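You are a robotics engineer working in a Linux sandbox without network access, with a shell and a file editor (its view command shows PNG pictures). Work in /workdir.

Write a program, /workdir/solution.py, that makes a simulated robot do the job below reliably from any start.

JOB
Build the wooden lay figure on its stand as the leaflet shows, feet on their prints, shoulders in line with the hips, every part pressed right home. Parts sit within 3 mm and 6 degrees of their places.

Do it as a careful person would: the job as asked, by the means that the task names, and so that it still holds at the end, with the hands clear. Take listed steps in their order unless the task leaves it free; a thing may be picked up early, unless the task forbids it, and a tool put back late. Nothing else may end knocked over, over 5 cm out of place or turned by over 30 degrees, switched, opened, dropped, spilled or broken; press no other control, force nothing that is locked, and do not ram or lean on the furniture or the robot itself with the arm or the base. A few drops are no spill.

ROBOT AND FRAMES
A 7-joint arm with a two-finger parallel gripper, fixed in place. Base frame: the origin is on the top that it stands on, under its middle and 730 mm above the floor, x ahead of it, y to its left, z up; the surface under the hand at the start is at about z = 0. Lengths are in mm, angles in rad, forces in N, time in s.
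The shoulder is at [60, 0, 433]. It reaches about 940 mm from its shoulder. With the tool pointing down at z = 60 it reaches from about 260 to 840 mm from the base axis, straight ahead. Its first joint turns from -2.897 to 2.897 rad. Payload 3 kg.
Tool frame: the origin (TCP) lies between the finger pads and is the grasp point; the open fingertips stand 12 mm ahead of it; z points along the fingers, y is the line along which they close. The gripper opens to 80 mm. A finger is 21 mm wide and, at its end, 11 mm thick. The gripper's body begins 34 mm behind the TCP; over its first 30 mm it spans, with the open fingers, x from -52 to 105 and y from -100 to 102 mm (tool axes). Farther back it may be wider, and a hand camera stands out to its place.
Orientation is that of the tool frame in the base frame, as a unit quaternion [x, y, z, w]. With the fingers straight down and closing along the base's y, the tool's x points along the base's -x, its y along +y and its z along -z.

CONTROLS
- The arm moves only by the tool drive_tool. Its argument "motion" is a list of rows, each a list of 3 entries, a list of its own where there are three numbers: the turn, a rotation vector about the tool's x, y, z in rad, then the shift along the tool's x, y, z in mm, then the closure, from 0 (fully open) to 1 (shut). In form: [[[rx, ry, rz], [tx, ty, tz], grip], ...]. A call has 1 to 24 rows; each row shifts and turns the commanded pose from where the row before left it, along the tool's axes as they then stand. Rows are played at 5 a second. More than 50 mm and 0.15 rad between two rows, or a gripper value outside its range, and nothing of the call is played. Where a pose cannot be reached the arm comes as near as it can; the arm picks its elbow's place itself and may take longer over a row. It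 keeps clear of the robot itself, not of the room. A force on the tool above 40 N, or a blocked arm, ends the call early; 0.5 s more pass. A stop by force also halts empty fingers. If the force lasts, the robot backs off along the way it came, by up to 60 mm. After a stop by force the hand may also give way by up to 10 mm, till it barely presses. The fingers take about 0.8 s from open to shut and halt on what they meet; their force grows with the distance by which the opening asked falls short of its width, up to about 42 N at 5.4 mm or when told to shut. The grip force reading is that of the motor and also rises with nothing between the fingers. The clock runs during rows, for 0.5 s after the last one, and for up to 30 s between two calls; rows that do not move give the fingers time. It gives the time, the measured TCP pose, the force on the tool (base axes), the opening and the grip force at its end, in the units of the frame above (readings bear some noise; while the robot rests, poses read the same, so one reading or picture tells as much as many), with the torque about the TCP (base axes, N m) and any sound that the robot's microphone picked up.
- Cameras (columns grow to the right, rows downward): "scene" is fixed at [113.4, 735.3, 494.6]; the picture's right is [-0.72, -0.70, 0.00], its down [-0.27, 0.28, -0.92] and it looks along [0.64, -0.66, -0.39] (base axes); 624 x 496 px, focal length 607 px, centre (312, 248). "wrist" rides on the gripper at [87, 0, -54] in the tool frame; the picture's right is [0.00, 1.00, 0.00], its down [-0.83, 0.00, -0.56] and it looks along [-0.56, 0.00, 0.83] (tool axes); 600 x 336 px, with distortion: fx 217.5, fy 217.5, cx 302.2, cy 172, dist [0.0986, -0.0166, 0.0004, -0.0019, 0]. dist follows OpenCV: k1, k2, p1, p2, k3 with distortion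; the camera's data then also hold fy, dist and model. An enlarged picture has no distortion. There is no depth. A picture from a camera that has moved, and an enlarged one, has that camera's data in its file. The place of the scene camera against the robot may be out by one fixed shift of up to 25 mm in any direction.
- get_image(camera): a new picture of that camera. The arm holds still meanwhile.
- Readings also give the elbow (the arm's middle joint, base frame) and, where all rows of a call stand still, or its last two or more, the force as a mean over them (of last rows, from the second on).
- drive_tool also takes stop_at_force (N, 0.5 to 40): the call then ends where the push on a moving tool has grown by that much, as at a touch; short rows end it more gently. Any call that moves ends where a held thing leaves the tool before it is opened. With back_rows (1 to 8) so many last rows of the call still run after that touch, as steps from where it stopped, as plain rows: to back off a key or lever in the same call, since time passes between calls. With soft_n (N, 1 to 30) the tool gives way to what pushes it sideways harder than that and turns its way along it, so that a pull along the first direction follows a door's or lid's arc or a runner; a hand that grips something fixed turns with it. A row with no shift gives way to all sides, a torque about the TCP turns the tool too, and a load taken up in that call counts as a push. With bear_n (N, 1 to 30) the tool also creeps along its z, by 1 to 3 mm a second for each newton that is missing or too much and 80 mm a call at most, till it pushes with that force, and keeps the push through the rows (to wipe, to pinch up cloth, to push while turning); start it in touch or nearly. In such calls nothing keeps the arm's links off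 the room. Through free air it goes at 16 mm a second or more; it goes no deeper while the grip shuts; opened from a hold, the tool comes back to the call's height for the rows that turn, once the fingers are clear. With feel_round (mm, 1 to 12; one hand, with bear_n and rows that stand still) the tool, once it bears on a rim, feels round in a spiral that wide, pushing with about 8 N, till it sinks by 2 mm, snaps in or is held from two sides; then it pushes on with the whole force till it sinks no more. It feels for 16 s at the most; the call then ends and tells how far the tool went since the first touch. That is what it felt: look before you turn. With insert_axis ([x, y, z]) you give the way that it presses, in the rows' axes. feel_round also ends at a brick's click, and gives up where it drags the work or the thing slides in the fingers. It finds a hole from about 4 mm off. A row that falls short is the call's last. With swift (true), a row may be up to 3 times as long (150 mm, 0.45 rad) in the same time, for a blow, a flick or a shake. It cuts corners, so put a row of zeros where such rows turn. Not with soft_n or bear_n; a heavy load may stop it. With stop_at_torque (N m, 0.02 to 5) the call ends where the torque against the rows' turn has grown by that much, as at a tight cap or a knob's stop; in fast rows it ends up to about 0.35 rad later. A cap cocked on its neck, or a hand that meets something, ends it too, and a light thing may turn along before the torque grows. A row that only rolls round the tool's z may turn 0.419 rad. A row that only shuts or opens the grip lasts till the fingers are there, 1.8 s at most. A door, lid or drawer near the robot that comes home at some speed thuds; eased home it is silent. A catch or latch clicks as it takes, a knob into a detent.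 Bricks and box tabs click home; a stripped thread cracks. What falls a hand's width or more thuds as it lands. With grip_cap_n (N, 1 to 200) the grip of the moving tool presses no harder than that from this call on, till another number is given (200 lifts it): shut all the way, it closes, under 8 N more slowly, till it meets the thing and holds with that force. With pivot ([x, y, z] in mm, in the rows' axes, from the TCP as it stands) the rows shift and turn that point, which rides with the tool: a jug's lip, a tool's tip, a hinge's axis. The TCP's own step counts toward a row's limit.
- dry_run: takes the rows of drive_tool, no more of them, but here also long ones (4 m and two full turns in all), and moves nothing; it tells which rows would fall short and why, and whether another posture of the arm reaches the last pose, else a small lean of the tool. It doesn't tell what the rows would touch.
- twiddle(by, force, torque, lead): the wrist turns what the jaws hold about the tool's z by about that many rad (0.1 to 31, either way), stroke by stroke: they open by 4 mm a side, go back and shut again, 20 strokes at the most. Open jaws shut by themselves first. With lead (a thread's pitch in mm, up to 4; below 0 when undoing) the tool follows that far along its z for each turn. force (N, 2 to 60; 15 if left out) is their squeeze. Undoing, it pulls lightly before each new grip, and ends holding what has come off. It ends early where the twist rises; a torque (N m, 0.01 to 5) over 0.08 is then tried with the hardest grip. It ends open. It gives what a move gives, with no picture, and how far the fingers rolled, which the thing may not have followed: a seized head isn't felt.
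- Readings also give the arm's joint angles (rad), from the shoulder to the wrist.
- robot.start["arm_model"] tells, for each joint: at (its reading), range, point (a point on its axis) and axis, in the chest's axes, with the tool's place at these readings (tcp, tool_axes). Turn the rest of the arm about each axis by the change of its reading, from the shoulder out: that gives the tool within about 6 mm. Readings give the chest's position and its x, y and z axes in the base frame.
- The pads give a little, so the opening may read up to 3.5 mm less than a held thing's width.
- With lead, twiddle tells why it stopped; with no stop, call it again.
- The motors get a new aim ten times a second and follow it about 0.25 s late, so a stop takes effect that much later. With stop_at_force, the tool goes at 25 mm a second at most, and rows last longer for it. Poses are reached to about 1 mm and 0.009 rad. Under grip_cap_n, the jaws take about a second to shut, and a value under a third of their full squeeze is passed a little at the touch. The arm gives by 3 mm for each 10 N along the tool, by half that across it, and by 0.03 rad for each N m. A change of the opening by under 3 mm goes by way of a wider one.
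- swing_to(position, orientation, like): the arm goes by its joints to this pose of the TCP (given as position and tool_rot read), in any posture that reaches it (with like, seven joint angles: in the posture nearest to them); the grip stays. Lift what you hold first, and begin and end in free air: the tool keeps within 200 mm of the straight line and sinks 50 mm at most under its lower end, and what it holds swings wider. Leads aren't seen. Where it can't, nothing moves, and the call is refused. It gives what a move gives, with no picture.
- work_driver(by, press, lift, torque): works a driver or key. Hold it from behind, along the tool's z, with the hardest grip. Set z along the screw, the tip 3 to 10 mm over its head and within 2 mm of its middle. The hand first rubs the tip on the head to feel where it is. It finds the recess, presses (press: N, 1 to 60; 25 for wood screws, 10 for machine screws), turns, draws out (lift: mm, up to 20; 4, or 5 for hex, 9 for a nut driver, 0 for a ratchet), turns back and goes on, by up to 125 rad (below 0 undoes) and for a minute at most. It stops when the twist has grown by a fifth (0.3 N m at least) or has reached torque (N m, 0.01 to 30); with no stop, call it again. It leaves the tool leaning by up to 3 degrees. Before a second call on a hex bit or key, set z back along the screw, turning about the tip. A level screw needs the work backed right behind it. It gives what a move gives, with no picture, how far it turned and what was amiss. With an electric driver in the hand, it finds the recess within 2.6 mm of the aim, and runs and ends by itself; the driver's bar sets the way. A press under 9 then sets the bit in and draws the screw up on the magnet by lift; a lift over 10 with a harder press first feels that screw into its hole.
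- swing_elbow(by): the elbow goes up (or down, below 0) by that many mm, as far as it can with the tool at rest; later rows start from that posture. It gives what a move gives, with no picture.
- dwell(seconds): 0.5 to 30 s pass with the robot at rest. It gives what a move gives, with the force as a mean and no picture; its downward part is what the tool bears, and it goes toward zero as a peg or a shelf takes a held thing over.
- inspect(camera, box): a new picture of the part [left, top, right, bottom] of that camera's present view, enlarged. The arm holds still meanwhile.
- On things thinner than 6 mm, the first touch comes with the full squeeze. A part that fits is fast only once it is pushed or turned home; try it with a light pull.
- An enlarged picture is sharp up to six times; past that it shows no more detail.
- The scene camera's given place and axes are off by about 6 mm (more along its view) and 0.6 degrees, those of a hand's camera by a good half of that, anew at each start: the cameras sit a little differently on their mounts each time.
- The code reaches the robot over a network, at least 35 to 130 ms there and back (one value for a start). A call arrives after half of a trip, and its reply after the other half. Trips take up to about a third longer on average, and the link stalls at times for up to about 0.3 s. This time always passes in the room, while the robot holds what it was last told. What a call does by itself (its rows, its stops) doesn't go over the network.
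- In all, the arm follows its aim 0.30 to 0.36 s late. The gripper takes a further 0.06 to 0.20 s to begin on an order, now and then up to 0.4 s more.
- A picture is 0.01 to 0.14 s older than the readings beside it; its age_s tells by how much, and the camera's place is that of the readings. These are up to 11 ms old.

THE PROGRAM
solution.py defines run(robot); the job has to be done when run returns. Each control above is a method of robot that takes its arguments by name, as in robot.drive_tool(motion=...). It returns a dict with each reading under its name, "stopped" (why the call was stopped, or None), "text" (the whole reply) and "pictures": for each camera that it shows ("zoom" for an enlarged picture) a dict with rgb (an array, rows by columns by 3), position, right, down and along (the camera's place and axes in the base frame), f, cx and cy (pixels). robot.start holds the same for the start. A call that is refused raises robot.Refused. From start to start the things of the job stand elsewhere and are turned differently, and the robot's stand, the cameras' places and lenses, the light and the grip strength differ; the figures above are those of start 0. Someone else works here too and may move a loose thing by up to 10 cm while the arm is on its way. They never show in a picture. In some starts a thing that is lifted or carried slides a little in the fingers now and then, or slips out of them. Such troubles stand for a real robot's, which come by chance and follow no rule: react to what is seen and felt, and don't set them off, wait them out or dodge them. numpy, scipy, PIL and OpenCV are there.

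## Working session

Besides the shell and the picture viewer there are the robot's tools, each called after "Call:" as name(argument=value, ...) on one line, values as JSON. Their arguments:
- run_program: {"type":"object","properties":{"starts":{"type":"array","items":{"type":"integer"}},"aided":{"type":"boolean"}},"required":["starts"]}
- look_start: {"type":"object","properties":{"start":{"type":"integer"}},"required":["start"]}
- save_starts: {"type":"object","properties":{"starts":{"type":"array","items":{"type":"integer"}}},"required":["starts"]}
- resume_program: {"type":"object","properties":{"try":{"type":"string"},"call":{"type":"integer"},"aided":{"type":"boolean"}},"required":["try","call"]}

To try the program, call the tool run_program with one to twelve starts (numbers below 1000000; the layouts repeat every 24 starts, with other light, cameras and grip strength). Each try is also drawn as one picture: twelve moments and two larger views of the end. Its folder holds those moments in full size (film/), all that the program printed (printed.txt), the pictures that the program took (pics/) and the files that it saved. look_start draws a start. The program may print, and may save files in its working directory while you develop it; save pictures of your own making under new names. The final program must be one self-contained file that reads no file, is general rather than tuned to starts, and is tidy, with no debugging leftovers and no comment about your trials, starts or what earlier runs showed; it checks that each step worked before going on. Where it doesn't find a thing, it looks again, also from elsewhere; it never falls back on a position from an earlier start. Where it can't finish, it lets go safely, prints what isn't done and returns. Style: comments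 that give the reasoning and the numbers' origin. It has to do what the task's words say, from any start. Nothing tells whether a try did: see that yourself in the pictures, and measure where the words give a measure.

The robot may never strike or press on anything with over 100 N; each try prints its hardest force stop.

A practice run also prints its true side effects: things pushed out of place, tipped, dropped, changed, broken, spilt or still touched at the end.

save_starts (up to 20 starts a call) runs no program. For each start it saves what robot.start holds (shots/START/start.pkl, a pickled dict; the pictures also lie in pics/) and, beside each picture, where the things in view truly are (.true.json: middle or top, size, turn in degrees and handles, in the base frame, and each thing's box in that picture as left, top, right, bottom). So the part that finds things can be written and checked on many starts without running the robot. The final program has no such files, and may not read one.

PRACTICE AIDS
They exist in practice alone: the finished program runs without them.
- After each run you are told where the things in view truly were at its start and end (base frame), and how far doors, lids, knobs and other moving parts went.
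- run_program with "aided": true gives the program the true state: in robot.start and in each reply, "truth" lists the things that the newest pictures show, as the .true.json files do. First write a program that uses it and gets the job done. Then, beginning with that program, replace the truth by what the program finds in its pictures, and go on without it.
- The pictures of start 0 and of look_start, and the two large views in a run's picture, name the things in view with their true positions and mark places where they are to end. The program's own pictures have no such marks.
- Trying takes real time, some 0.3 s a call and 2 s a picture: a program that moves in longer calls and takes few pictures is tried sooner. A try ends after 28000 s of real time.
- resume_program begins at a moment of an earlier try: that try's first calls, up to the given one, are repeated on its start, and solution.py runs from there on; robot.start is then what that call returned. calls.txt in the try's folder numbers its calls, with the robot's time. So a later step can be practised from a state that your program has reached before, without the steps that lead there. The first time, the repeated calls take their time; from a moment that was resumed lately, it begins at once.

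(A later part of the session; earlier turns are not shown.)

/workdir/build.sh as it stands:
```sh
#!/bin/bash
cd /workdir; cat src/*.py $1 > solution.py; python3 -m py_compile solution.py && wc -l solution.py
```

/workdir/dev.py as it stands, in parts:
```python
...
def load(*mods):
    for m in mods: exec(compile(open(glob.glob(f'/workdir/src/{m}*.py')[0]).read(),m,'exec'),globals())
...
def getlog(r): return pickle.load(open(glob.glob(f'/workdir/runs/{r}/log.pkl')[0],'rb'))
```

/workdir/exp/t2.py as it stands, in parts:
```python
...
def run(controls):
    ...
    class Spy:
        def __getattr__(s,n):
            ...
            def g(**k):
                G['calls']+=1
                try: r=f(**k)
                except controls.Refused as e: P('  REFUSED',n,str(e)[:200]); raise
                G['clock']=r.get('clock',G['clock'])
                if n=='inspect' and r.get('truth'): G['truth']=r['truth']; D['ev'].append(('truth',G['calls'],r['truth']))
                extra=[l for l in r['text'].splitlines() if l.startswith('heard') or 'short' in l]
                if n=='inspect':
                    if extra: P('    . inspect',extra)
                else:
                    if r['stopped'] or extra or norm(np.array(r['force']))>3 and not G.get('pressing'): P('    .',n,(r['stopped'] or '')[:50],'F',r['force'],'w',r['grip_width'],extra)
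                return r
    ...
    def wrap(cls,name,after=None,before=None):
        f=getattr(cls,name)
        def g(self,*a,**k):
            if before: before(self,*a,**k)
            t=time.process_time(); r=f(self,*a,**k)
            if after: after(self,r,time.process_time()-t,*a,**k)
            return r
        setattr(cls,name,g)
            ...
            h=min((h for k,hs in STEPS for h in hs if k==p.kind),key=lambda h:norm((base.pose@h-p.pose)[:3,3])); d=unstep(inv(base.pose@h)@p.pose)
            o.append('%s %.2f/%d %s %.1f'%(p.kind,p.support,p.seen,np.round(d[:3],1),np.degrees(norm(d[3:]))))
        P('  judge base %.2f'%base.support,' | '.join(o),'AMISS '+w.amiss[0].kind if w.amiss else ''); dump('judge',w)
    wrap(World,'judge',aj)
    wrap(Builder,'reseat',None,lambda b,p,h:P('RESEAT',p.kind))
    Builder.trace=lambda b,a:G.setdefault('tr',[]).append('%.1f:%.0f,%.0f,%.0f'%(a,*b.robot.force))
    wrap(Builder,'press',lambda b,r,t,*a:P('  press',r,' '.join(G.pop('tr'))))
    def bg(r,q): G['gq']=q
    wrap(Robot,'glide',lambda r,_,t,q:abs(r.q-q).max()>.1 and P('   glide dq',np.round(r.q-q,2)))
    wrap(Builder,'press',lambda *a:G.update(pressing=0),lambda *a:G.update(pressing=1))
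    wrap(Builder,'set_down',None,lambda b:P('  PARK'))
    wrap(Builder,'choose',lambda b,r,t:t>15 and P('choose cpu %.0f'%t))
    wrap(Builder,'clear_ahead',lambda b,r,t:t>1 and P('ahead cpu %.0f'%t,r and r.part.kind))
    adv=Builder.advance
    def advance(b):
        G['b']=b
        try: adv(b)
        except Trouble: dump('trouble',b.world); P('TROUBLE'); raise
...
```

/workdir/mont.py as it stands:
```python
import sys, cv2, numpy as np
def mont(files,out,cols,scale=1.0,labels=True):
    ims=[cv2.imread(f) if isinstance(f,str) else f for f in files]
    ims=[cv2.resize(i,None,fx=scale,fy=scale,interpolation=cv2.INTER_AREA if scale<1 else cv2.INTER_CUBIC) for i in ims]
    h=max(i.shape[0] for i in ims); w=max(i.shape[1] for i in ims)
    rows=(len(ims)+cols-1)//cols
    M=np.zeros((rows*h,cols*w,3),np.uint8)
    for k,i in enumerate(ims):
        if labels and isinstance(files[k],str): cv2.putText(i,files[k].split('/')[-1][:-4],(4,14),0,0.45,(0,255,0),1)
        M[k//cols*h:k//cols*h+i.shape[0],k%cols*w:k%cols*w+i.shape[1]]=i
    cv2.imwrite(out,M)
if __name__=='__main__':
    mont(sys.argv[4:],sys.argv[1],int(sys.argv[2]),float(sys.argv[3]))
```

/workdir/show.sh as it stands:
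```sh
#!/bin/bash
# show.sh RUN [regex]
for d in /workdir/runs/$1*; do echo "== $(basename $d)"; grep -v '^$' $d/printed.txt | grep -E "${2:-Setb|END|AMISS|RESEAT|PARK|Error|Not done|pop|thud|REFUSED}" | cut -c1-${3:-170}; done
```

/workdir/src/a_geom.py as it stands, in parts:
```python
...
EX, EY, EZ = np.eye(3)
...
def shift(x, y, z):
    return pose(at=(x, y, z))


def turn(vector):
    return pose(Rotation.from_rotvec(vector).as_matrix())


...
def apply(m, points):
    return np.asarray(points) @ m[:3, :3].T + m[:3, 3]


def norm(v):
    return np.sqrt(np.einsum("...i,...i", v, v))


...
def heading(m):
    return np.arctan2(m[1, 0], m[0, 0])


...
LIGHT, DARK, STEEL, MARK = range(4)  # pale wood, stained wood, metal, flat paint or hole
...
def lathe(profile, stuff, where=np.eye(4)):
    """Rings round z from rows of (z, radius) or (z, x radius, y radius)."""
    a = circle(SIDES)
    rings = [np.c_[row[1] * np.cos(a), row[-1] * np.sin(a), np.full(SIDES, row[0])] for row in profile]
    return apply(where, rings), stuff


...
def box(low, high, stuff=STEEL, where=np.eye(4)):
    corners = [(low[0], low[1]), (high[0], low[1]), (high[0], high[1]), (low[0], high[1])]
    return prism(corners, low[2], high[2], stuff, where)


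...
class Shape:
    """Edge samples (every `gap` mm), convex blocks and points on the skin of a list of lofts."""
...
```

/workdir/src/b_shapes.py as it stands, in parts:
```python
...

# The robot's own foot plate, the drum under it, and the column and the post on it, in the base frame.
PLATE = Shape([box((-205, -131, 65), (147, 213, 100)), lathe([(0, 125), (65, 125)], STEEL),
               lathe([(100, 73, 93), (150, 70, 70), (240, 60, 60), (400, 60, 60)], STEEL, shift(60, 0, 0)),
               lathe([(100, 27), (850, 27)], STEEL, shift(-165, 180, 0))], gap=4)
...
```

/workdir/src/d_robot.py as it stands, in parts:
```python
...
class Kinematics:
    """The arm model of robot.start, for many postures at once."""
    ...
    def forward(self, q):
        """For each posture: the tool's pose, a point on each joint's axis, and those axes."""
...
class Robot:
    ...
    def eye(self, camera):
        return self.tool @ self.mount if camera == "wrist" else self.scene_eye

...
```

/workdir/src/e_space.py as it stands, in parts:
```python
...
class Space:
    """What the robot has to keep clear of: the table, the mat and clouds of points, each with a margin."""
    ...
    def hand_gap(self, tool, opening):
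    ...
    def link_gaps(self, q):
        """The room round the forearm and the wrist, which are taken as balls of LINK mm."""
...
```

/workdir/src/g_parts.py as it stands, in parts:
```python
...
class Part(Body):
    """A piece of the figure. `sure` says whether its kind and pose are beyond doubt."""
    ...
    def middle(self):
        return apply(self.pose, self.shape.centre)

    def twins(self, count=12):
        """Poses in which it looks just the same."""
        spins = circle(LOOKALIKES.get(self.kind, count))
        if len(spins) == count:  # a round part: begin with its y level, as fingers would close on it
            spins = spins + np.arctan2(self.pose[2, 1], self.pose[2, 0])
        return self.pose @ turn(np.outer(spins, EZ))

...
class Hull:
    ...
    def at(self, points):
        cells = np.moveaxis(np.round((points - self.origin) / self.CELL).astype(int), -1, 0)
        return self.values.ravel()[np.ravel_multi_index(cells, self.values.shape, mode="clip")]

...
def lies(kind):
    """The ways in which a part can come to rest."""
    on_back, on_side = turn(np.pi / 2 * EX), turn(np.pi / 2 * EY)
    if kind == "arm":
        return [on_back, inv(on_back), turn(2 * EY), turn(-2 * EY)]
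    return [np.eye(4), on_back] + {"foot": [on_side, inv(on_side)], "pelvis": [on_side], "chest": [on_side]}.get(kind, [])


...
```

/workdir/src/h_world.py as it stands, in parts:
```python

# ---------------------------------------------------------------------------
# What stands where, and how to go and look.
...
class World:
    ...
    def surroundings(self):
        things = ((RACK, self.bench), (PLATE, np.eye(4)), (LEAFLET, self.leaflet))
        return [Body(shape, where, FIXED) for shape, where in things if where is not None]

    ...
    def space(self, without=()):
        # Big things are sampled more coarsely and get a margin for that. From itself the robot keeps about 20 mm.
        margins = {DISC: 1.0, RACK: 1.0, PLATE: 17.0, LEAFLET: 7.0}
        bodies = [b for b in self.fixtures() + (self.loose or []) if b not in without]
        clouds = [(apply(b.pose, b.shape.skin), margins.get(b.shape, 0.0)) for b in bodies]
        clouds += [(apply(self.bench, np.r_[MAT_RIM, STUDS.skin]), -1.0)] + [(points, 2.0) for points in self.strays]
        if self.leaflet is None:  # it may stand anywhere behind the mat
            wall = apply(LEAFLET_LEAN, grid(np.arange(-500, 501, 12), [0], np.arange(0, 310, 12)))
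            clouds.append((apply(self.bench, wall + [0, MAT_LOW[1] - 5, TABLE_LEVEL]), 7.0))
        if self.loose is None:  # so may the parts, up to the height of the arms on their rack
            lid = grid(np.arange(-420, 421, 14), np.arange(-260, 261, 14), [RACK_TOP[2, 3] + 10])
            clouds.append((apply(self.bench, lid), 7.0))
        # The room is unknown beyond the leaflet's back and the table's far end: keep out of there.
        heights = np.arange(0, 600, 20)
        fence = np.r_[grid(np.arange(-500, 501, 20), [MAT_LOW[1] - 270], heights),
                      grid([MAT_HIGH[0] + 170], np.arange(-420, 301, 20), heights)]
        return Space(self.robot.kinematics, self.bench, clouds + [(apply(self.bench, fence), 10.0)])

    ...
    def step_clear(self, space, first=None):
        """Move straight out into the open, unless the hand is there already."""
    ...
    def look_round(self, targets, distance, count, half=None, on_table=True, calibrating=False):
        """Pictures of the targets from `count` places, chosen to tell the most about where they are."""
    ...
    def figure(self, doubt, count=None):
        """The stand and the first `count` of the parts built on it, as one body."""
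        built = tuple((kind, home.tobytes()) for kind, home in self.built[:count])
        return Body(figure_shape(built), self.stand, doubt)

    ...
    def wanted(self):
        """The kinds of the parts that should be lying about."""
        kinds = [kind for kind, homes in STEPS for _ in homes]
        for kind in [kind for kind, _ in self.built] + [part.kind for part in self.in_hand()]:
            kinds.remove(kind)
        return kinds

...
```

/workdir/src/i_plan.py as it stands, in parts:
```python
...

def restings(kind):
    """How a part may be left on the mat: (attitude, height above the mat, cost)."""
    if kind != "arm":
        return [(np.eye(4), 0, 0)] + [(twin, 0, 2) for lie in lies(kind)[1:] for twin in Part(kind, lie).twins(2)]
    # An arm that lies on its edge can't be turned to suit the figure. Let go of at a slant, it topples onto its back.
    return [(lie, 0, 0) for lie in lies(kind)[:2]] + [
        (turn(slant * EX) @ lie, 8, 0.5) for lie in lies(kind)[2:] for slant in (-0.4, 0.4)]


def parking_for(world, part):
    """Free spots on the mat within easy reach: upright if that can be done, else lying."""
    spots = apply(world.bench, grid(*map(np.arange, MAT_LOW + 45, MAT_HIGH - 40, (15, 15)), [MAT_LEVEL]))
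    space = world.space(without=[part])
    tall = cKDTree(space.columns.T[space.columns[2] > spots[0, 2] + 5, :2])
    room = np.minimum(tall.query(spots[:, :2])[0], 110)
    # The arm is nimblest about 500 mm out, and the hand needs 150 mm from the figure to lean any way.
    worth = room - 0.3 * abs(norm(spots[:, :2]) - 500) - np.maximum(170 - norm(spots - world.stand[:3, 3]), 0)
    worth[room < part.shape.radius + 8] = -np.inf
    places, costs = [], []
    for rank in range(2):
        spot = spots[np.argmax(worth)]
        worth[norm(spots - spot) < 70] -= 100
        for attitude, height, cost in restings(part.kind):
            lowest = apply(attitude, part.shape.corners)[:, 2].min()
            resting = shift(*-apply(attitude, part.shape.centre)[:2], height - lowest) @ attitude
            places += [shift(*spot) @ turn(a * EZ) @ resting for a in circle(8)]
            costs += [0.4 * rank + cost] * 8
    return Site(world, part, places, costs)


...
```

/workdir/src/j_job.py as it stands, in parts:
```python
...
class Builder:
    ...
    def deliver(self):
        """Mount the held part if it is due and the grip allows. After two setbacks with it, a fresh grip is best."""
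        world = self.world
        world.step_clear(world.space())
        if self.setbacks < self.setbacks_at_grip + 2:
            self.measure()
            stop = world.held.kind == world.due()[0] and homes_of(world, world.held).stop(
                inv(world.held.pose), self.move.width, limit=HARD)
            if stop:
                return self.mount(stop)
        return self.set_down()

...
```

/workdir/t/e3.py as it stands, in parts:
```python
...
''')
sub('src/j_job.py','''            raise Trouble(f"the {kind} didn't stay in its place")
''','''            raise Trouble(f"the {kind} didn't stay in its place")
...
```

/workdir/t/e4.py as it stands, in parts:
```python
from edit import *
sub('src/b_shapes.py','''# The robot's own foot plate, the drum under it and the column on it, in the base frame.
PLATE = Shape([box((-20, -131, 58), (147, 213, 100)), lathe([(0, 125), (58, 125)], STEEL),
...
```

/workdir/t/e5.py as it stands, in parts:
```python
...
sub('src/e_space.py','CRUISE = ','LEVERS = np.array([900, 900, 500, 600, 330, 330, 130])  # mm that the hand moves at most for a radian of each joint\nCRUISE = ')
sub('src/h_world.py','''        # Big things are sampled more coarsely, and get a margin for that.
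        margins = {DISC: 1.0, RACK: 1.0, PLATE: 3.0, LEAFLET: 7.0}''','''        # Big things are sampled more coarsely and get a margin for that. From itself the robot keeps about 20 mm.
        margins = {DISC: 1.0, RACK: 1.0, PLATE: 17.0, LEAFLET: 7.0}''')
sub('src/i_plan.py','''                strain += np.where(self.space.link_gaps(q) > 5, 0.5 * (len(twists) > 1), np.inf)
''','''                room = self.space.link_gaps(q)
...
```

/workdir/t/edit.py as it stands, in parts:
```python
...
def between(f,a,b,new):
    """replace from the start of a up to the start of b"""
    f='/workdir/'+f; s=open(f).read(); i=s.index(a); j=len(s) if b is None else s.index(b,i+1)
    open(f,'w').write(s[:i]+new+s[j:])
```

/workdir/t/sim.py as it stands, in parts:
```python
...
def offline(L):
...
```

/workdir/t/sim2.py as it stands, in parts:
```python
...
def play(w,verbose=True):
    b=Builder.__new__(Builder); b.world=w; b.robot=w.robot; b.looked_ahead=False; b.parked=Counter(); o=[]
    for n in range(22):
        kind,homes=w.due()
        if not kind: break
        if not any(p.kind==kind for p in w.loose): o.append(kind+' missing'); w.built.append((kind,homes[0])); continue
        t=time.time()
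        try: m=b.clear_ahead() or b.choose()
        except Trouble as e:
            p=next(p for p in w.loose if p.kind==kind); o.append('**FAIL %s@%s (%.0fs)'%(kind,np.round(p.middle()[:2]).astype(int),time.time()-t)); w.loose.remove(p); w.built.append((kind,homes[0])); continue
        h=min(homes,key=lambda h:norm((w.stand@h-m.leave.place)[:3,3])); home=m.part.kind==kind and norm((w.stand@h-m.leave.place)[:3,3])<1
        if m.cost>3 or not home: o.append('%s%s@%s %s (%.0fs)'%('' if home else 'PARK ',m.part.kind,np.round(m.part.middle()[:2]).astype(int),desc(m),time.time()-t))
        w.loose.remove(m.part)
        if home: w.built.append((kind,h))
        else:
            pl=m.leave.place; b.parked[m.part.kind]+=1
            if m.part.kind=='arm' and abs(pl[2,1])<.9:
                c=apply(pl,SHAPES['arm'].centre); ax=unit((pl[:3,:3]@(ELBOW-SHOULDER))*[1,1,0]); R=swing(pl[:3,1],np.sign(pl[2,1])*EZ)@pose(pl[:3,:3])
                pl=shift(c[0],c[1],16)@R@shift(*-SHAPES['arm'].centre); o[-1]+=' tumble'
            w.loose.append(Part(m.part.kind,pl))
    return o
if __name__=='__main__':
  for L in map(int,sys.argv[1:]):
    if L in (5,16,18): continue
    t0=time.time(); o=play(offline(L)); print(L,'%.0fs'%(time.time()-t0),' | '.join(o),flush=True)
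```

```bash
cd /workdir && cat > t/e6.py <<'E'
from t.edit import *
between('src/i_plan.py','def restings(kind):','def parking_for(','''def restings(kind):
    """How a part may be left on the mat: (attitude, height above the mat, cost)."""
    if kind == "arm":
        # One that lies on its edge can't be turned to suit the figure. Let go of at a slant, it topples onto its back.
        return [(lie, 0, 0) for lie in lies(kind)[:2]] + [
            (turn(slant * EX) @ lie, 8, 0.5) for lie in lies(kind)[2:] for slant in (-0.4, 0.4)]
    # So low down the hand has no room to turn a foot by a full quarter, but from 25 degrees it topples onto its sole.
    slants = [(turn(0.44 * axis), 0, 0.5) for axis in (EY, -EY, -EX) if kind == "foot"]
    return [(np.eye(4), 0, 0)] + slants + [(twin, 0, 2) for lie in lies(kind)[1:] for twin in Part(kind, lie).twins(2)]


''')
sub('src/i_plan.py','''    worth[room < part.shape.radius + 8] = -np.inf
''','''    worth[norm(spots - part.middle()) < 40] -= 100  # its present place has been found wanting
    worth[room < part.shape.radius + 8] = -np.inf
''')
sub('src/j_job.py','''                world.step_clear(world.space())
        if world.wanted():''','''                world.look_round(apply(world.stand, [150 * EZ]), 400, 1, on_table=False)  # well back from the figure
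        if world.wanted():''')
sub('t/sim2.py',"            w.loose.append(Part(m.part.kind,pl))","""            if m.part.kind=='foot' and .8<pl[2,2]<.99: pl=shift(*pl[:2,3],8)@turn(heading(pl)*EZ); o[-1]+=' topple'
            w.loose.append(Part(m.part.kind,pl))""")
sub('t/sim2.py',"""    if L in (5,16,18): continue
    t0=time.time(); o=play(offline(L));""","""    t0=time.time(); o=play(real(L));""")
sub('t/sim2.py',"if __name__","""def real(L):
    from t.ev import at
    for f in sorted(glob.glob('runs/03[0-9]_start*/log.pkl')+glob.glob('runs/028_start*/log.pkl')):
        r=f.split('/')[1]
        if int(r.split('start')[1])%24==L and not r.startswith('031'): return at(r,1,'scene')[0]
    return offline(L)
if __name__""")
E
./py t/e6.py; (OMP_NUM_THREADS=1 ./py t/sim2.py 1 6 8 3 > /tmp/a.txt 2>&1 &  OMP_NUM_THREADS=1 ./py t/sim2.py 2 9 7 4 5 > /tmp/b.txt 2>&1; wait); cat /tmp/a.txt /tmp/b.txt
```

```text
1 153s PARK foot@[441 596] 3.3 w15 c-6,8 t4>64 (46s) topple | foot@[656 588] 5.3 w5 c0,11 t24>24 (52s)
6 72s PARK neck@[244  55] 7.5 w5 c-3,10 t35>34 (27s)
8 80s PARK arm@[239 128] 6.7 w15 c-3,7 t29>32 (14s) | arm@[415 275] 4.5 w13 c0,5 t0>90 (9s) | **FAIL neck@[197 104] (8s)
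3 69s PARK arm@[ 276 -114] 3.1 w15 c0,8 t14>0 (13s) | arm@[465 125] 4.5 w13 c-3,7 t32>61 (12s)
2 102s pelvis@[251 114] 3.7 w52 c0,10 t10>12 (2s) | PARK arm@[422 205] 6.2 w14 c-6,8 t3>0 (17s) | arm@[240 417] 4.5 w13 c0,7 t19>72 (16s)
9 80s neck@[483 395] 3.2 w13 c0,10 t31>57 (3s)
7 122s PARK thigh@[820 140] 0.1 w23 c0,2 t12>12 (27s) | PARK foot@[873 112] 2.0 w15 c3,5 t22>23 (14s) | PARK arm@[505  -5] 3.8 w18 c0,8 t5>23 (10s) tumble | arm@[375 225] 4.8 w14 c6,7 t0>90 (13s)
4 52s PARK arm@[275 275] 4.5 w13 c0,8 t32>18 (5s) tumble | arm@[170 417] 4.7 w13 c3,7 t33>61 (7s)
5 50s 
```

```bash
cd /workdir && awk '/FETCH neck/{f=1} f' runs/030_start8/printed.txt | grep -v '^$' | cut -c1-200 | head -32; cat > t/k9.py <<'E'
from t.ev import *
import glob
sp=None
for f in sorted(glob.glob('runs/030_start*/log.pkl')+glob.glob('runs/028_start*/log.pkl')):
    r=f.split('/')[1]; D=getlog(r); K=Kinematics(D['start']); sp=Space(K,shift(0,0,-500),[(PLATE.skin,0.)])
    for e in D['ev']:
        if e[0] in('refit','measure'):
            s=e[2]; g=sp.hand_gap(s['tool'],s['opening']); l=sp.link_gaps(s['q'][None])[0]
            if min(g,l)<29: print(r,e[0],e[1],s['tool'][:3,3],s['tool'][:3,2],s['q'],round(g,1),round(l,1))
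E
./py t/k9.py
```

```text
#530 t920 FETCH neck [187. 122.   6.] cost 4.7 w13 c3,8 t26>29 skew 0 to [424. 284.  15.]
#536 t938   refit 0.75 [-1.7  0.1  0.2]
#540 t948   lifted w 13.2
#542 t948   measure 0.83 slide [ 1.2 -0.  -1.5] [ 0.1 -0.9  0. ] w 13.2 
#542 t948   PARK
#544 t954    glide dq [ 0.04  0.08 -0.08  0.01 -0.1  -0.05  0.07]
#550 t968     . drive_tool stopped in row 6: the force on the tool changed by F [-0.2, 0.1, 1.1] w 13.2 []
#574 t1003   REFUSED swing_to it found no way there; nothing moved
#575 t1003   REFUSED swing_to it found no way there; nothing moved
#577 t1008   REFUSED swing_to it found no way there; nothing moved
#579 t1009   REFUSED swing_to it found no way there; nothing moved
#581 t1011   REFUSED swing_to it found no way there; nothing moved
#582 t1011   REFUSED swing_to it found no way there; nothing moved
#583 t1011   REFUSED swing_to it found no way there; nothing moved
#585 t1012   REFUSED swing_to it found no way there; nothing moved
#587 t1013   REFUSED swing_to it found no way there; nothing moved
#588 t1013   REFUSED swing_to it found no way there; nothing moved
#590 t1015   REFUSED swing_to it found no way there; nothing moved
#591 t1017     . drive_tool  F [0.4, 0.1, 0.4] w 29.1 ["out of reach, approached as far as the arm can: row 5 (row 5: the arm would meet the robot's body; short by 7.0 mm and 0.017 rad)"]
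#598 t1025   judge base 0.73 foot 0.63/152 [-0.4 -0.4 -0.4] 1.0 | foot 0.62/143 [-0.9 -0.3 -0.4] 1.3 | shin 0.81/258 [ 0.2 -0.   0.2] 0.1 | shin 0.78/238 [-0.3  0.   0.2] 0.2 | thigh 0.74/248 [ 0.8  0
#605 t1037 survey 18s 2 of 2 strays 0 head[426 120] neck_[415 275]
#605 t1037 FETCH neck [415. 275.  15.] cost 3.5 w13 c-6,7 t2>89 skew 0 to [530. 150. 258.]
#609 t1052   refit 0.80 [ 0.3 -0.1 -0.2]
#614 t1063   lifted w 12.4
#616 t1063   measure 0.75 slide [-0.7  0.   0.5] [-0.1  0.6  0.3] w 12.4 
#616 t1063   mount cost 1.7 tilt 89
#619 t1073    glide dq [-0.09 -0.    0.1  -0.   -0.04  0.04  0.02]
#622 t1074   measure 0.83 slide [-0.8 -0.   0.6] [-0.   1.   0.6] w 12.4 
#625 t1076   measure 0.83 slide [-1.1 -0.1  0.7] [-0.1  0.7  0.6] w 12.4 fig 0.65/38 stand [0.4 0.  0.9] y1.0
#631 t1086     . drive_tool  F [-0.5, 0.4, -0.3] w 12.4 ['heard: snap']
#636 t1093   press True -1.5:-0,0,-0 -1.7:-0,-1,5 -1.9:-0,-0,12 -1.9:0,-0,12 -1.7:-0,0,15
#640 t1097   judge base 0.59 neck 0.81/191 [ 0.1 -0.   0.1] 0.3 
028_start3 refit 413 [ 264.  -137.8   42. ] [-0.12 -0.17 -0.98] [ 0.02  0.72 -0.37  2.94 -0.11 -0.41 -3.18] 30.0 28.0
030_start2 refit 315 [251.  116.   72.9] [-0.18 -0.21 -0.96] [ 0.72  0.42 -0.18  2.95 -0.33  0.04  0.05] 18.3 30.0
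030_start2 refit 384 [185.3 302.   59.9] [-0.58  0.06 -0.81] [ 0.57  0.59  0.39  2.58  0.78  0.45 -2.86] 20.3 30.0
030_start5 refit 286 [250.7 227.5  44.6] [-0.1  -0.57 -0.82] [ 1.08  0.6  -0.1   2.53 -0.31  0.6  -0.14] 21.4 30.0
030_start8 refit 388 [259.1 166.8  45.2] [-0.08 -0.5  -0.86] [ 1.13  0.58 -0.27  2.7  -0.33  0.36 -0.15] 8.5 30.0
030_start8 refit 536 [195.4 123.2  40.4] [-0.44 -0.09 -0.9 ] [ 0.4   0.59  0.25  2.9   0.46  0.11 -3.19] 13.6 30.0
```

```bash
cd /workdir && cat > t/k7.py <<'E'
from t.ev import *
D=getlog('031_start7'); K=Kinematics(D['start']); Q,y=pickle.load(open('t/swq.pkl','rb'))
T,P,X=K.forward(Q)
import dev; dev.FAR=60.
g1=Space(K,shift(0,0,-500),[(np.array([[2000.,0,0]]),0.)]).link_gaps(Q)
G={}
for nm,l in (('plate',PLATE.lofts[:2]),('col',PLATE.lofts[2:3]),('post',PLATE.lofts[3:])):
    sp=Space(K,shift(0,0,-500),[(Shape(l,gap=3).skin,0.)])
    G[nm+' hand']=np.array([sp.hand_gap(t,80) for t in T])
    sh=K.points; l=sp.link_gaps(Q); G[nm+' link']=np.where(l<g1,l,60)
e=[-99,0,5,10,15,20,25,30,35,40,50,999]
for nm,g in G.items():
    m0=(g1>10)&np.all([o>25 for k,o in G.items() if k!=nm],0)
    print(nm,' '.join('%d:%d/%d'%(lo,(m&(y>0)).sum(),(m&(y<=0)).sum()) for lo,hi in zip(e,e[1:]) for m in [(g>lo)&(g<=hi)&m0]))
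m0=np.all([o>35 for k,o in G.items()],0); print('self',' '.join('%d:%d/%d'%(lo,(m&(y>0)).sum(),(m&(y<=0)).sum()) for lo,hi in zip(e,e[1:]) for m in [(g1>lo)&(g1<=hi)&m0]))
E
./py t/k7.py
```

```text
plate hand -99:0/0 0:0/0 5:0/0 10:0/0 15:2/4 20:9/0 25:10/2 30:12/0 35:15/1 40:30/6 50:515/37
plate link -99:0/0 0:0/0 5:0/0 10:0/0 15:0/0 20:0/0 25:0/0 30:0/0 35:0/0 40:0/0 50:582/46
col hand -99:0/0 0:0/0 5:0/0 10:0/0 15:0/3 20:1/4 25:11/14 30:6/3 35:8/1 40:12/6 50:545/22
col link -99:0/0 0:0/0 5:0/0 10:1/3 15:2/0 20:4/1 25:7/0 30:5/0 35:3/0 40:11/0 50:556/46
post hand -99:0/0 0:0/0 5:0/0 10:0/0 15:0/0 20:1/0 25:0/0 30:0/0 35:2/0 40:5/0 50:575/46
post link -99:6/45 0:2/8 5:1/15 10:2/9 15:5/6 20:2/2 25:7/5 30:12/7 35:7/1 40:12/0 50:544/33
self -99:19/224 0:26/22 5:24/7 10:27/2 15:15/3 20:25/3 25:17/4 30:17/3 35:17/1 40:28/0 50:369/1
```

```bash
cd /workdir && cat > t/e7.py <<'E'
from t.edit import *
between('src/b_shapes.py',"# The robot's own foot plate","# ------",'''# The robot's own foot plate with the drum under it, and its column and post, in the base frame.
PLATE = Shape([box((-205, -131, 65), (147, 213, 100)), lathe([(0, 125), (65, 125)], STEEL)], gap=3)
COLUMNS = Shape([lathe([(100, 73, 93), (150, 70, 70), (240, 60, 60), (400, 60, 60)], STEEL, shift(60, 0, 0)),
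                 lathe([(100, 27), (850, 27)], STEEL, shift(-165, 180, 0))], gap=5)

''')
sub('src/h_world.py',"From itself the robot keeps about 20 mm.","From its columns the robot keeps 20 mm.")
sub('src/h_world.py',"PLATE: 17.0,","PLATE: 3.0, COLUMNS: 19.0,")
sub('src/h_world.py',"(PLATE, np.eye(4)),","(PLATE, np.eye(4)), (COLUMNS, np.eye(4)),")
sub('exp/t2.py',"""                G['clock']=r.get('clock',G['clock'])
""","""                G['clock']=r.get('clock',G['clock'])
                if n=='swing_to' and abs(np.array(r['joint angles'])-k['like'])[[1,3,4,5,6]].max()>.25: P('  POSTURE',np.array(k['like']),np.array(r['joint angles'])-k['like'])
""")
sub('exp/t2.py',"P('  REFUSED',n,str(e)[:200])","P('  REFUSED',np.array(k.get('like',0)),np.array(k.get('position',0)))")
sub('exp/t2.py',"""    wrap(Robot,'glide',lambda r,_,t,q:abs(r.q-q).max()>.1 and P('   glide dq',np.round(r.q-q,2)))
""","")
sub('show.sh',"pop|thud|REFUSED","pop|thud|REFUSED|POSTURE")
E
./py t/e7.py; (OMP_NUM_THREADS=1 ./py t/sim2.py 6 8 > /tmp/a.txt 2>&1 &  OMP_NUM_THREADS=1 ./py t/sim2.py 2 3 > /tmp/b.txt 2>&1; wait); cat /tmp/a.txt /tmp/b.txt; ./build.sh exp/t2.py
```

```text
6 59s neck@[244  55] 4.1 w13 c0,10 t32>35 (10s)
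8 123s PARK arm@[239 128] 5.4 w15 c0,8 t30>32 (22s) | arm@[415 275] 4.5 w13 c0,5 t0>90 (13s) | PARK neck@[197 104] 4.9 w13 c3,8 t13>15 (4s) | neck@[415 275] 3.1 w13 c0,10 t32>56 (5s)
2 99s pelvis@[251 114] 3.7 w52 c0,10 t10>12 (3s) | PARK arm@[422 205] 6.2 w14 c-6,8 t3>0 (19s) | arm@[240 417] 4.5 w13 c0,7 t19>72 (21s)
3 95s PARK arm@[ 276 -114] 3.1 w15 c0,8 t14>0 (18s) | arm@[465 125] 4.5 w13 c-3,7 t32>61 (11s)
2204 solution.py
```

Call:
run_program(starts=[10,11,12,13,14,15,16,17,1,6], aided=true)

```text
start 10: the program ran to its end; ended at 1864 s after 942 calls; force stops 0; side effects: none; picture: runs/032_start10/film.png
truly, at the start (base frame, mm): wooden pelvis middle [535.0, 201.0, 27.0], turned -140.0 degrees; wooden arm middle [352.0, 15.0, 73.0], turned -180.0 degrees; wooden arm middle [494.0, -24.0, 14.0], turned -180.0 degrees; wooden foot middle [664.0, 228.0, 23.0], turned -64.0 degrees; wooden shin middle [872.0, 84.0, 41.0], turned 147.0 degrees; wooden thigh middle [834.0, -30.0, 45.0], turned 97.0 degrees; wooden foot middle [383.0, 249.0, 23.0], turned 130.0 degrees; wooden shin middle [762.0, 307.0, 33.0], turned 118.0 degrees; wooden thigh middle [861.0, 229.0, 45.0], turned -137.0 degrees; waist ball middle [237.0, 191.0, 14.0], turned 174.0 degrees; wooden chest middle [464.0, 229.0, 35.0], turned -90.0 degrees; neck piece middle [285.0, 222.0, 21.0], turned -58.0 degrees; egg-shaped head middle [858.0, 183.0, 25.0], turned -165.0 degrees; figure stand middle [580.0, 100.0, 23.0], turned -180.0 degrees; lay figure work mat middle [580.0, 110.0, 59.0], turned -180.0 degrees
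truly, at the end (base frame, mm): wooden pelvis middle [513.0, 1.0, 27.0], turned 135.0 degrees; wooden arm middle [352.0, 15.0, 73.0], turned -180.0 degrees; wooden arm middle [460.0, 0.0, 18.0], turned 134.0 degrees; wooden foot middle [593.0, 109.0, 43.0], turned 179.0 degrees; wooden shin middle [563.0, 100.0, 81.0], turned -7.0 degrees; wooden thigh middle [592.0, 99.0, 141.0], turned -47.0 degrees; wooden foot middle [563.0, 109.0, 43.0], turned 180.0 degrees; wooden shin middle [592.0, 99.0, 81.0], turned -76.0 degrees; wooden thigh middle [563.0, 100.0, 141.0], turned 46.0 degrees; waist ball middle [497.0, -16.0, 26.0], turned 138.0 degrees; wooden chest middle [476.0, -38.0, 24.0], turned 136.0 degrees; neck piece middle [285.0, 222.0, 21.0], turned -58.0 degrees; egg-shaped head middle [373.0, 225.0, 25.0], turned 105.0 degrees; lay figure leaflet middle [571.0, -194.0, 133.0], turned -177.0 degrees; figure stand middle [578.0, 99.0, 23.0], turned 178.0 degrees

start 11: the program ran to its end; ended at 883 s after 516 calls; force stops 0; side effects: none; picture: runs/032_start11/film.png
truly, at the start (base frame, mm): wooden pelvis middle [384.0, 276.0, 27.0], turned 33.0 degrees; wooden arm middle [352.0, 15.0, 73.0], turned -180.0 degrees; wooden arm middle [428.0, 15.0, 73.0], turned 0.0 degrees; wooden foot middle [700.0, 27.0, 23.0], turned 6.0 degrees; wooden shin middle [839.0, -34.0, 41.0], turned 168.0 degrees; wooden thigh middle [771.0, 291.0, 37.0], turned -122.0 degrees; wooden foot middle [525.0, 202.0, 23.0], turned 119.0 degrees; wooden shin middle [676.0, 252.0, 41.0], turned 64.0 degrees; wooden thigh middle [607.0, -11.0, 45.0], turned -164.0 degrees; waist ball middle [632.0, 294.0, 16.0], turned -103.0 degrees; wooden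 chest middle [471.0, 147.0, 35.0], turned -88.0 degrees; neck piece middle [664.0, 29.0, 21.0], turned -118.0 degrees; egg-shaped head middle [460.0, 59.0, 25.0], turned 124.0 degrees; lay figure leaflet middle [627.0, -205.0, 133.0], turned -175.0 degrees; figure stand middle [580.0, 100.0, 23.0], turned 180.0 degrees; lay figure work mat middle [580.0, 110.0, 59.0], turned -180.0 degrees
truly, at the end (base frame, mm): wooden pelvis middle [581.0, 100.0, 187.0], turned 0.0 degrees; wooden arm middle [543.0, 100.0, 213.0], turned -180.0 degrees; wooden arm middle [619.0, 101.0, 213.0], turned 0.0 degrees; wooden foot middle [595.0, 110.0, 43.0], turned 180.0 degrees; wooden shin middle [566.0, 100.0, 81.0], turned -28.0 degrees; wooden thigh middle [566.0, 100.0, 141.0], turned 44.0 degrees; wooden foot middle [566.0, 110.0, 43.0], turned -179.0 degrees; wooden shin middle [595.0, 101.0, 81.0], turned 156.0 degrees; wooden thigh middle [595.0, 101.0, 141.0], turned -53.0 degrees; waist ball middle [581.0, 100.0, 210.0], turned 24.0 degrees; wooden chest middle [581.0, 100.0, 240.0], turned -180.0 degrees; neck piece middle [581.0, 100.0, 271.0], turned -52.0 degrees; egg-shaped head middle [581.0, 101.0, 291.0], turned 35.0 degrees; lay figure leaflet middle [627.0, -205.0, 133.0], turned -175.0 degrees

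start 12: the program ran to its end; ended at 900 s after 517 calls; force stops 0; side effects: none; picture: runs/032_start12/film.png
truly, at the start (base frame, mm): wooden pelvis middle [97.0, 385.0, 27.0], turned -58.0 degrees; wooden arm middle [238.0, 259.0, 73.0], turned -135.0 degrees; wooden arm middle [292.0, 313.0, 73.0], turned 45.0 degrees; wooden foot middle [266.0, 692.0, 15.0], turned -78.0 degrees; wooden shin middle [280.0, 571.0, 41.0], turned 85.0 degrees; wooden thigh middle [422.0, 527.0, 45.0], turned -153.0 degrees; wooden foot middle [207.0, 624.0, 15.0], turned 103.0 degrees; wooden shin middle [545.0, 499.0, 41.0], turned 40.0 degrees; wooden thigh middle [386.0, 675.0, 45.0], turned -88.0 degrees; waist ball middle [166.0, 582.0, 16.0], turned 89.0 degrees; wooden chest middle [124.0, 269.0, 35.0], turned 130.0 degrees; neck piece middle [317.0, 375.0, 21.0], turned 114.0 degrees; egg-shaped head middle [537.0, 675.0, 25.0], turned -103.0 degrees; figure stand middle [340.0, 481.0, 23.0], turned -135.0 degrees; lay figure work mat middle [332.0, 488.0, 59.0], turned -135.0 degrees; lay figure leaflet middle [549.0, 251.0, 133.0], turned -130.0 degrees
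truly, at the end (base frame, mm): wooden pelvis middle [339.0, 480.0, 187.0], turned 45.0 degrees; wooden arm middle [312.0, 454.0, 213.0], turned -136.0 degrees; wooden arm middle [367.0, 507.0, 213.0], turned 44.0 degrees; wooden foot middle [322.0, 477.0, 43.0], turned -135.0 degrees; wooden shin middle [349.0, 491.0, 81.0], turned 45.0 degrees; wooden thigh middle [329.0, 470.0, 141.0], turned -128.0 degrees; wooden foot middle [342.0, 497.0, 43.0], turned -135.0 degrees; wooden shin middle [329.0, 470.0, 81.0], turned 10.0 degrees; wooden thigh middle [349.0, 491.0, 141.0], turned 95.0 degrees; waist ball middle [339.0, 480.0, 210.0], turned -131.0 degrees; wooden chest middle [339.0, 480.0, 240.0], turned 44.0 degrees; neck piece middle [339.0, 480.0, 271.0], turned -167.0 degrees; egg-shaped head middle [339.0, 480.0, 290.0], turned 67.0 degrees

start 13: the program ran to its end; ended at 2093 s after 1017 calls; force stops 0; side effects: none; picture: runs/032_start13/film.png
truly, at the start (base frame, mm): wooden pelvis middle [428.0, 247.0, 27.0], turned 19.0 degrees; wooden arm middle [252.0, 15.0, 73.0], turned -180.0 degrees; wooden arm middle [328.0, 15.0, 73.0], turned 0.0 degrees; wooden foot middle [739.0, 86.0, 23.0], turned -87.0 degrees; wooden shin middle [759.0, 265.0, 41.0], turned 49.0 degrees; wooden thigh middle [607.0, 95.0, 45.0], turned 104.0 degrees; wooden foot middle [577.0, -25.0, 23.0], turned -21.0 degrees; wooden shin middle [364.0, 215.0, 41.0], turned 159.0 degrees; wooden thigh middle [500.0, -13.0, 45.0], turned 50.0 degrees; waist ball middle [426.0, -20.0, 22.0], turned -40.0 degrees; wooden chest middle [242.0, 269.0, 35.0], turned -153.0 degrees; neck piece middle [265.0, -27.0, 21.0], turned -4.0 degrees; egg-shaped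 head middle [804.0, 244.0, 17.0], turned 67.0 degrees; figure stand middle [480.0, 100.0, 23.0], turned 180.0 degrees; lay figure work mat middle [480.0, 110.0, 59.0], turned -180.0 degrees; lay figure leaflet middle [428.0, -184.0, 133.0], turned -178.0 degrees
truly, at the end (base frame, mm): wooden pelvis middle [591.0, 215.0, 25.0], turned -44.0 degrees; wooden arm middle [599.0, 166.0, 18.0], turned -45.0 degrees; wooden arm middle [321.0, 138.0, 15.0], turned -63.0 degrees; wooden foot middle [398.0, 133.0, 17.0], turned -118.0 degrees; wooden shin middle [395.0, 172.0, 18.0], turned 17.0 degrees; wooden thigh middle [377.0, 229.0, 19.0], turned -162.0 degrees; wooden foot middle [478.0, 125.0, 39.0], turned -93.0 degrees; wooden shin middle [439.0, 129.0, 38.0], turned -108.0 degrees; wooden thigh middle [383.0, 148.0, 29.0], turned 67.0 degrees; waist ball middle [576.0, 199.0, 25.0], turned -43.0 degrees; wooden chest middle [554.0, 177.0, 25.0], turned 136.0 degrees; neck piece middle [265.0, -27.0, 21.0], turned -4.0 degrees; egg-shaped head middle [804.0, 244.0, 17.0], turned 67.0 degrees; figure stand middle [480.0, 100.0, 23.0], turned -180.0 degrees

start 14: the program ran to its end; ended at 883 s after 540 calls; force stops 0; side effects: none; picture: runs/032_start14/film.png
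truly, at the start (base frame, mm): wooden pelvis middle [744.0, 29.0, 27.0], turned 93.0 degrees; wooden arm middle [352.0, -35.0, 73.0], turned -180.0 degrees; wooden arm middle [428.0, -35.0, 73.0], turned 0.0 degrees; wooden foot middle [702.0, -30.0, 23.0], turned 169.0 degrees; wooden shin middle [800.0, 30.0, 41.0], turned -46.0 degrees; wooden thigh middle [541.0, -77.0, 45.0], turned 52.0 degrees; wooden foot middle [481.0, 241.0, 20.0], turned 6.0 degrees; wooden shin middle [619.0, 197.0, 41.0], turned 163.0 degrees; wooden thigh middle [802.0, -57.0, 45.0], turned -87.0 degrees; waist ball middle [570.0, 152.0, 22.0], turned 134.0 degrees; wooden chest middle [240.0, 16.0, 16.0], turned 90.0 degrees; neck piece middle [364.0, 208.0, 21.0], turned -145.0 degrees; egg-shaped head middle [649.0, -90.0, 25.0], turned -153.0 degrees; figure stand middle [580.0, 50.0, 23.0], turned 180.0 degrees; lay figure work mat middle [580.0, 60.0, 59.0], turned -180.0 degrees; lay figure leaflet middle [698.0, -229.0, 133.0], turned -179.0 degrees
truly, at the end (base frame, mm): wooden pelvis middle [579.0, 49.0, 187.0], turned -180.0 degrees; wooden arm middle [541.0, 49.0, 213.0], turned -180.0 degrees; wooden arm middle [618.0, 50.0, 213.0], turned 0.0 degrees; wooden foot middle [594.0, 59.0, 43.0], turned -179.0 degrees; wooden shin middle [594.0, 50.0, 81.0], turned 169.0 degrees; wooden thigh middle [565.0, 50.0, 141.0], turned 80.0 degrees; wooden foot middle [565.0, 59.0, 43.0], turned 179.0 degrees; wooden shin middle [565.0, 50.0, 81.0], turned 82.0 degrees; wooden thigh middle [594.0, 50.0, 141.0], turned 94.0 degrees; waist ball middle [579.0, 49.0, 210.0], turned -13.0 degrees; wooden chest middle [579.0, 49.0, 240.0], turned 0.0 degrees; neck piece middle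 [579.0, 49.0, 271.0], turned 156.0 degrees; egg-shaped head middle [579.0, 49.0, 290.0], turned -60.0 degrees

start 15: the program ran to its end; ended at 1683 s after 887 calls; force stops 0; side effects: none; picture: runs/032_start15/film.png
truly, at the start (base frame, mm): wooden pelvis middle [289.0, 556.0, 25.0], turned 83.0 degrees; wooden arm middle [238.0, 118.0, 73.0], turned -135.0 degrees; wooden arm middle [307.0, 200.0, 15.0], turned -92.0 degrees; wooden foot middle [187.0, 479.0, 15.0], turned 62.0 degrees; wooden shin middle [471.0, 445.0, 41.0], turned -124.0 degrees; wooden thigh middle [425.0, 653.0, 45.0], turned 144.0 degrees; wooden foot middle [591.0, 407.0, 23.0], turned 20.0 degrees; wooden shin middle [429.0, 418.0, 41.0], turned -29.0 degrees; wooden thigh middle [185.0, 358.0, 45.0], turned 164.0 degrees; waist ball middle [386.0, 222.0, 22.0], turned -147.0 degrees; wooden chest middle [96.0, 253.0, 35.0], turned 27.0 degrees; neck piece middle [223.0, 199.0, 21.0], turned -4.0 degrees; egg-shaped head middle [249.0, 265.0, 20.0], turned 85.0 degrees; lay figure leaflet middle [514.0, 74.0, 133.0], turned -133.0 degrees; figure stand middle [339.0, 339.0, 23.0], turned -135.0 degrees; lay figure work mat middle [332.0, 346.0, 59.0], turned -135.0 degrees
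truly, at the end (base frame, mm): wooden pelvis middle [340.0, 339.0, 187.0], turned -134.0 degrees; wooden arm middle [367.0, 366.0, 213.0], turned 45.0 degrees; wooden arm middle [313.0, 313.0, 213.0], turned -135.0 degrees; wooden foot middle [323.0, 336.0, 43.0], turned -135.0 degrees; wooden shin middle [330.0, 329.0, 81.0], turned -172.0 degrees; wooden thigh middle [330.0, 329.0, 141.0], turned -50.0 degrees; wooden foot middle [343.0, 356.0, 43.0], turned -135.0 degrees; wooden shin middle [350.0, 350.0, 81.0], turned -117.0 degrees; wooden thigh middle [350.0, 350.0, 141.0], turned 132.0 degrees; waist ball middle [340.0, 339.0, 210.0], turned -100.0 degrees; wooden chest middle [340.0, 339.0, 240.0], turned -135.0 degrees; neck piece middle [340.0, 339.0, 271.0], turned -75.0 degrees; egg-shaped head middle [340.0, 339.0, 290.0], turned -93.0 degrees

start 16: the program ran to its end; ended at 882 s after 526 calls; force stops 0; side effects: none; picture: runs/032_start16/film.png
truly, at the start (base frame, mm): wooden pelvis middle [311.0, 238.0, 27.0], turned 84.0 degrees; wooden arm middle [352.0, 115.0, 73.0], turned -180.0 degrees; wooden arm middle [428.0, 115.0, 73.0], turned 0.0 degrees; wooden foot middle [677.0, 311.0, 23.0], turned -93.0 degrees; wooden shin middle [737.0, 373.0, 41.0], turned 80.0 degrees; wooden thigh middle [841.0, 355.0, 45.0], turned -19.0 degrees; wooden foot middle [847.0, 114.0, 23.0], turned -161.0 degrees; wooden shin middle [523.0, 89.0, 41.0], turned -63.0 degrees; wooden thigh middle [818.0, 249.0, 45.0], turned -154.0 degrees; waist ball middle [238.0, 254.0, 14.0], turned 24.0 degrees; wooden chest middle [449.0, 345.0, 35.0], turned -55.0 degrees; neck piece middle [626.0, 369.0, 21.0], turned 74.0 degrees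; egg-shaped head middle [678.0, 64.0, 25.0], turned -163.0 degrees
truly, at the end (base frame, mm): wooden pelvis middle [580.0, 200.0, 187.0], turned 0.0 degrees; wooden arm middle [542.0, 201.0, 213.0], turned 180.0 degrees; wooden arm middle [618.0, 200.0, 213.0], turned 0.0 degrees; wooden foot middle [566.0, 210.0, 43.0], turned 180.0 degrees; wooden shin middle [595.0, 200.0, 81.0], turned -109.0 degrees; wooden thigh middle [595.0, 200.0, 141.0], turned 143.0 degrees; wooden foot middle [594.0, 210.0, 43.0], turned -179.0 degrees; wooden shin middle [566.0, 200.0, 81.0], turned 133.0 degrees; wooden thigh middle [566.0, 200.0, 141.0], turned 19.0 degrees; waist ball middle [580.0, 200.0, 210.0], turned -60.0 degrees; wooden chest middle [580.0, 200.0, 240.0], turned 180.0 degrees; neck piece middle [580.0, 200.0, 271.0], turned -7.0 degrees; egg-shaped head middle [580.0, 200.0, 290.0], turned -75.0 degrees; lay figure leaflet middle [506.0, -104.0, 133.0], turned -173.0 degrees; figure stand middle [580.0, 200.0, 23.0], turned -180.0 degrees; lay figure work mat middle [580.0, 210.0, 59.0], turned -180.0 degrees

start 17: the program ran to its end; ended at 1353 s after 764 calls; force stops 0; side effects: none; picture: runs/032_start17/film.png
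truly, at the start (base frame, mm): wooden pelvis middle [248.0, 161.0, 27.0], turned -156.0 degrees; wooden arm middle [401.0, 245.0, 15.0], turned -85.0 degrees; wooden arm middle [434.0, 172.0, 73.0], turned 45.0 degrees; wooden foot middle [611.0, 631.0, 23.0], turned -121.0 degrees; wooden shin middle [629.0, 285.0, 41.0], turned 19.0 degrees; wooden thigh middle [508.0, 218.0, 45.0], turned 122.0 degrees; wooden foot middle [349.0, 387.0, 23.0], turned -99.0 degrees; wooden shin middle [344.0, 293.0, 41.0], turned -132.0 degrees; wooden thigh middle [683.0, 522.0, 45.0], turned -163.0 degrees; waist ball middle [434.0, 49.0, 17.0], turned 42.0 degrees; wooden chest middle [579.0, 417.0, 35.0], turned 91.0 degrees; neck piece middle [448.0, 426.0, 21.0], turned 178.0 degrees; egg-shaped head middle [602.0, 479.0, 25.0], turned -139.0 degrees; figure stand middle [481.0, 339.0, 23.0], turned -135.0 degrees; lay figure work mat middle [474.0, 346.0, 59.0], turned -135.0 degrees
truly, at the end (base frame, mm): wooden pelvis middle [482.0, 340.0, 187.0], turned -135.0 degrees; wooden arm middle [456.0, 312.0, 213.0], turned -134.0 degrees; wooden arm middle [509.0, 367.0, 213.0], turned 46.0 degrees; wooden foot middle [464.0, 336.0, 43.0], turned -135.0 degrees; wooden shin middle [471.0, 329.0, 81.0], turned -138.0 degrees; wooden thigh middle [471.0, 329.0, 141.0], turned 120.0 degrees; wooden foot middle [485.0, 357.0, 43.0], turned -133.0 degrees; wooden shin middle [492.0, 350.0, 81.0], turned 114.0 degrees; wooden thigh middle [492.0, 350.0, 141.0], turned 17.0 degrees; waist ball middle [482.0, 340.0, 210.0], turned -75.0 degrees; wooden chest middle [482.0, 340.0, 240.0], turned 46.0 degrees; neck piece middle [482.0, 340.0, 271.0], turned 126.0 degrees;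 egg-shaped head middle [482.0, 340.0, 290.0], turned 126.0 degrees

start 1: the program ran to its end; ended at 1055 s after 583 calls; force stops 0; side effects: none; picture: runs/032_start1/film.png
truly, at the start (base frame, mm): wooden pelvis middle [276.0, 198.0, 27.0], turned -125.0 degrees; wooden arm middle [380.0, 118.0, 73.0], turned -135.0 degrees; wooden arm middle [434.0, 172.0, 73.0], turned 45.0 degrees; wooden foot middle [656.0, 589.0, 23.0], turned 4.0 degrees; wooden shin middle [400.0, 426.0, 41.0], turned -18.0 degrees; wooden thigh middle [360.0, 365.0, 45.0], turned 32.0 degrees; wooden foot middle [441.0, 596.0, 8.0], turned -37.0 degrees; wooden shin middle [619.0, 525.0, 41.0], turned -145.0 degrees; wooden thigh middle [775.0, 445.0, 45.0], turned 166.0 degrees; waist ball middle [542.0, 204.0, 22.0], turned -19.0 degrees; wooden chest middle [310.0, 119.0, 35.0], turned -102.0 degrees; neck piece middle [351.0, 52.0, 21.0], turned -175.0 degrees; egg-shaped head middle [455.0, 440.0, 25.0], turned -176.0 degrees; figure stand middle [481.0, 339.0, 23.0], turned -135.0 degrees; lay figure work mat middle [474.0, 346.0, 59.0], turned -135.0 degrees
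truly, at the end (base frame, mm): wooden pelvis middle [482.0, 340.0, 187.0], turned -134.0 degrees; wooden arm middle [455.0, 313.0, 213.0], turned -135.0 degrees; wooden arm middle [508.0, 367.0, 213.0], turned 45.0 degrees; wooden foot middle [465.0, 336.0, 43.0], turned -137.0 degrees; wooden shin middle [471.0, 329.0, 81.0], turned -99.0 degrees; wooden thigh middle [471.0, 329.0, 141.0], turned -133.0 degrees; wooden foot middle [485.0, 357.0, 43.0], turned -135.0 degrees; wooden shin middle [492.0, 350.0, 81.0], turned 36.0 degrees; wooden thigh middle [492.0, 350.0, 141.0], turned -11.0 degrees; waist ball middle [482.0, 340.0, 210.0], turned -119.0 degrees; wooden chest middle [482.0, 340.0, 240.0], turned -135.0 degrees; neck piece middle [481.0, 340.0, 271.0], turned 174.0 degrees; egg-shaped head middle [481.0, 340.0, 290.0], turned 125.0 degrees

start 6: the program ran to its end; ended at 1358 s after 650 calls; force stops 0; side effects: none; picture: runs/032_start6/film.png
truly, at the start (base frame, mm): wooden pelvis middle [541.0, 353.0, 27.0], turned -60.0 degrees; wooden arm middle [252.0, 115.0, 73.0], turned -180.0 degrees; wooden arm middle [328.0, 115.0, 73.0], turned 0.0 degrees; wooden foot middle [773.0, 81.0, 23.0], turned -54.0 degrees; wooden shin middle [815.0, 333.0, 33.0], turned 118.0 degrees; wooden thigh middle [765.0, 256.0, 45.0], turned -13.0 degrees; wooden foot middle [304.0, 220.0, 23.0], turned -97.0 degrees; wooden shin middle [528.0, 90.0, 41.0], turned -100.0 degrees; wooden thigh middle [744.0, 182.0, 45.0], turned -110.0 degrees; waist ball middle [386.0, 232.0, 22.0], turned -105.0 degrees; wooden chest middle [609.0, 400.0, 27.0], turned -2.0 degrees; neck piece middle [244.0, 54.0, 21.0], turned -152.0 degrees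; egg-shaped head middle [461.0, 65.0, 25.0], turned 100.0 degrees; figure stand middle [480.0, 200.0, 23.0], turned 180.0 degrees; lay figure work mat middle [480.0, 210.0, 59.0], turned -180.0 degrees
truly, at the end (base frame, mm): wooden pelvis middle [578.0, 187.0, 42.0], turned -164.0 degrees; wooden arm middle [210.0, -118.0, 7.0], turned -56.0 degrees; wooden arm middle [441.0, 10.0, 73.0], turned 15.0 degrees; wooden foot middle [579.0, 143.0, 43.0], turned -163.0 degrees; wooden shin middle [554.0, 126.0, 81.0], turned -45.0 degrees; wooden thigh middle [581.0, 134.0, 141.0], turned -134.0 degrees; wooden foot middle [551.0, 135.0, 43.0], turned -163.0 degrees; wooden shin middle [581.0, 134.0, 81.0], turned -70.0 degrees; wooden thigh middle [554.0, 126.0, 141.0], turned 90.0 degrees; waist ball middle [572.0, 208.0, 36.0], turned 4.0 degrees; wooden chest middle [564.0, 236.0, 27.0], turned -164.0 degrees; neck piece middle [42.0, -201.0, 7.0], turned -99.0 degrees; egg-shaped head middle [646.0, -38.0, 12.0], turned -90.0 degrees; figure stand middle [568.0, 130.0, 23.0], turned -163.0 degrees
```

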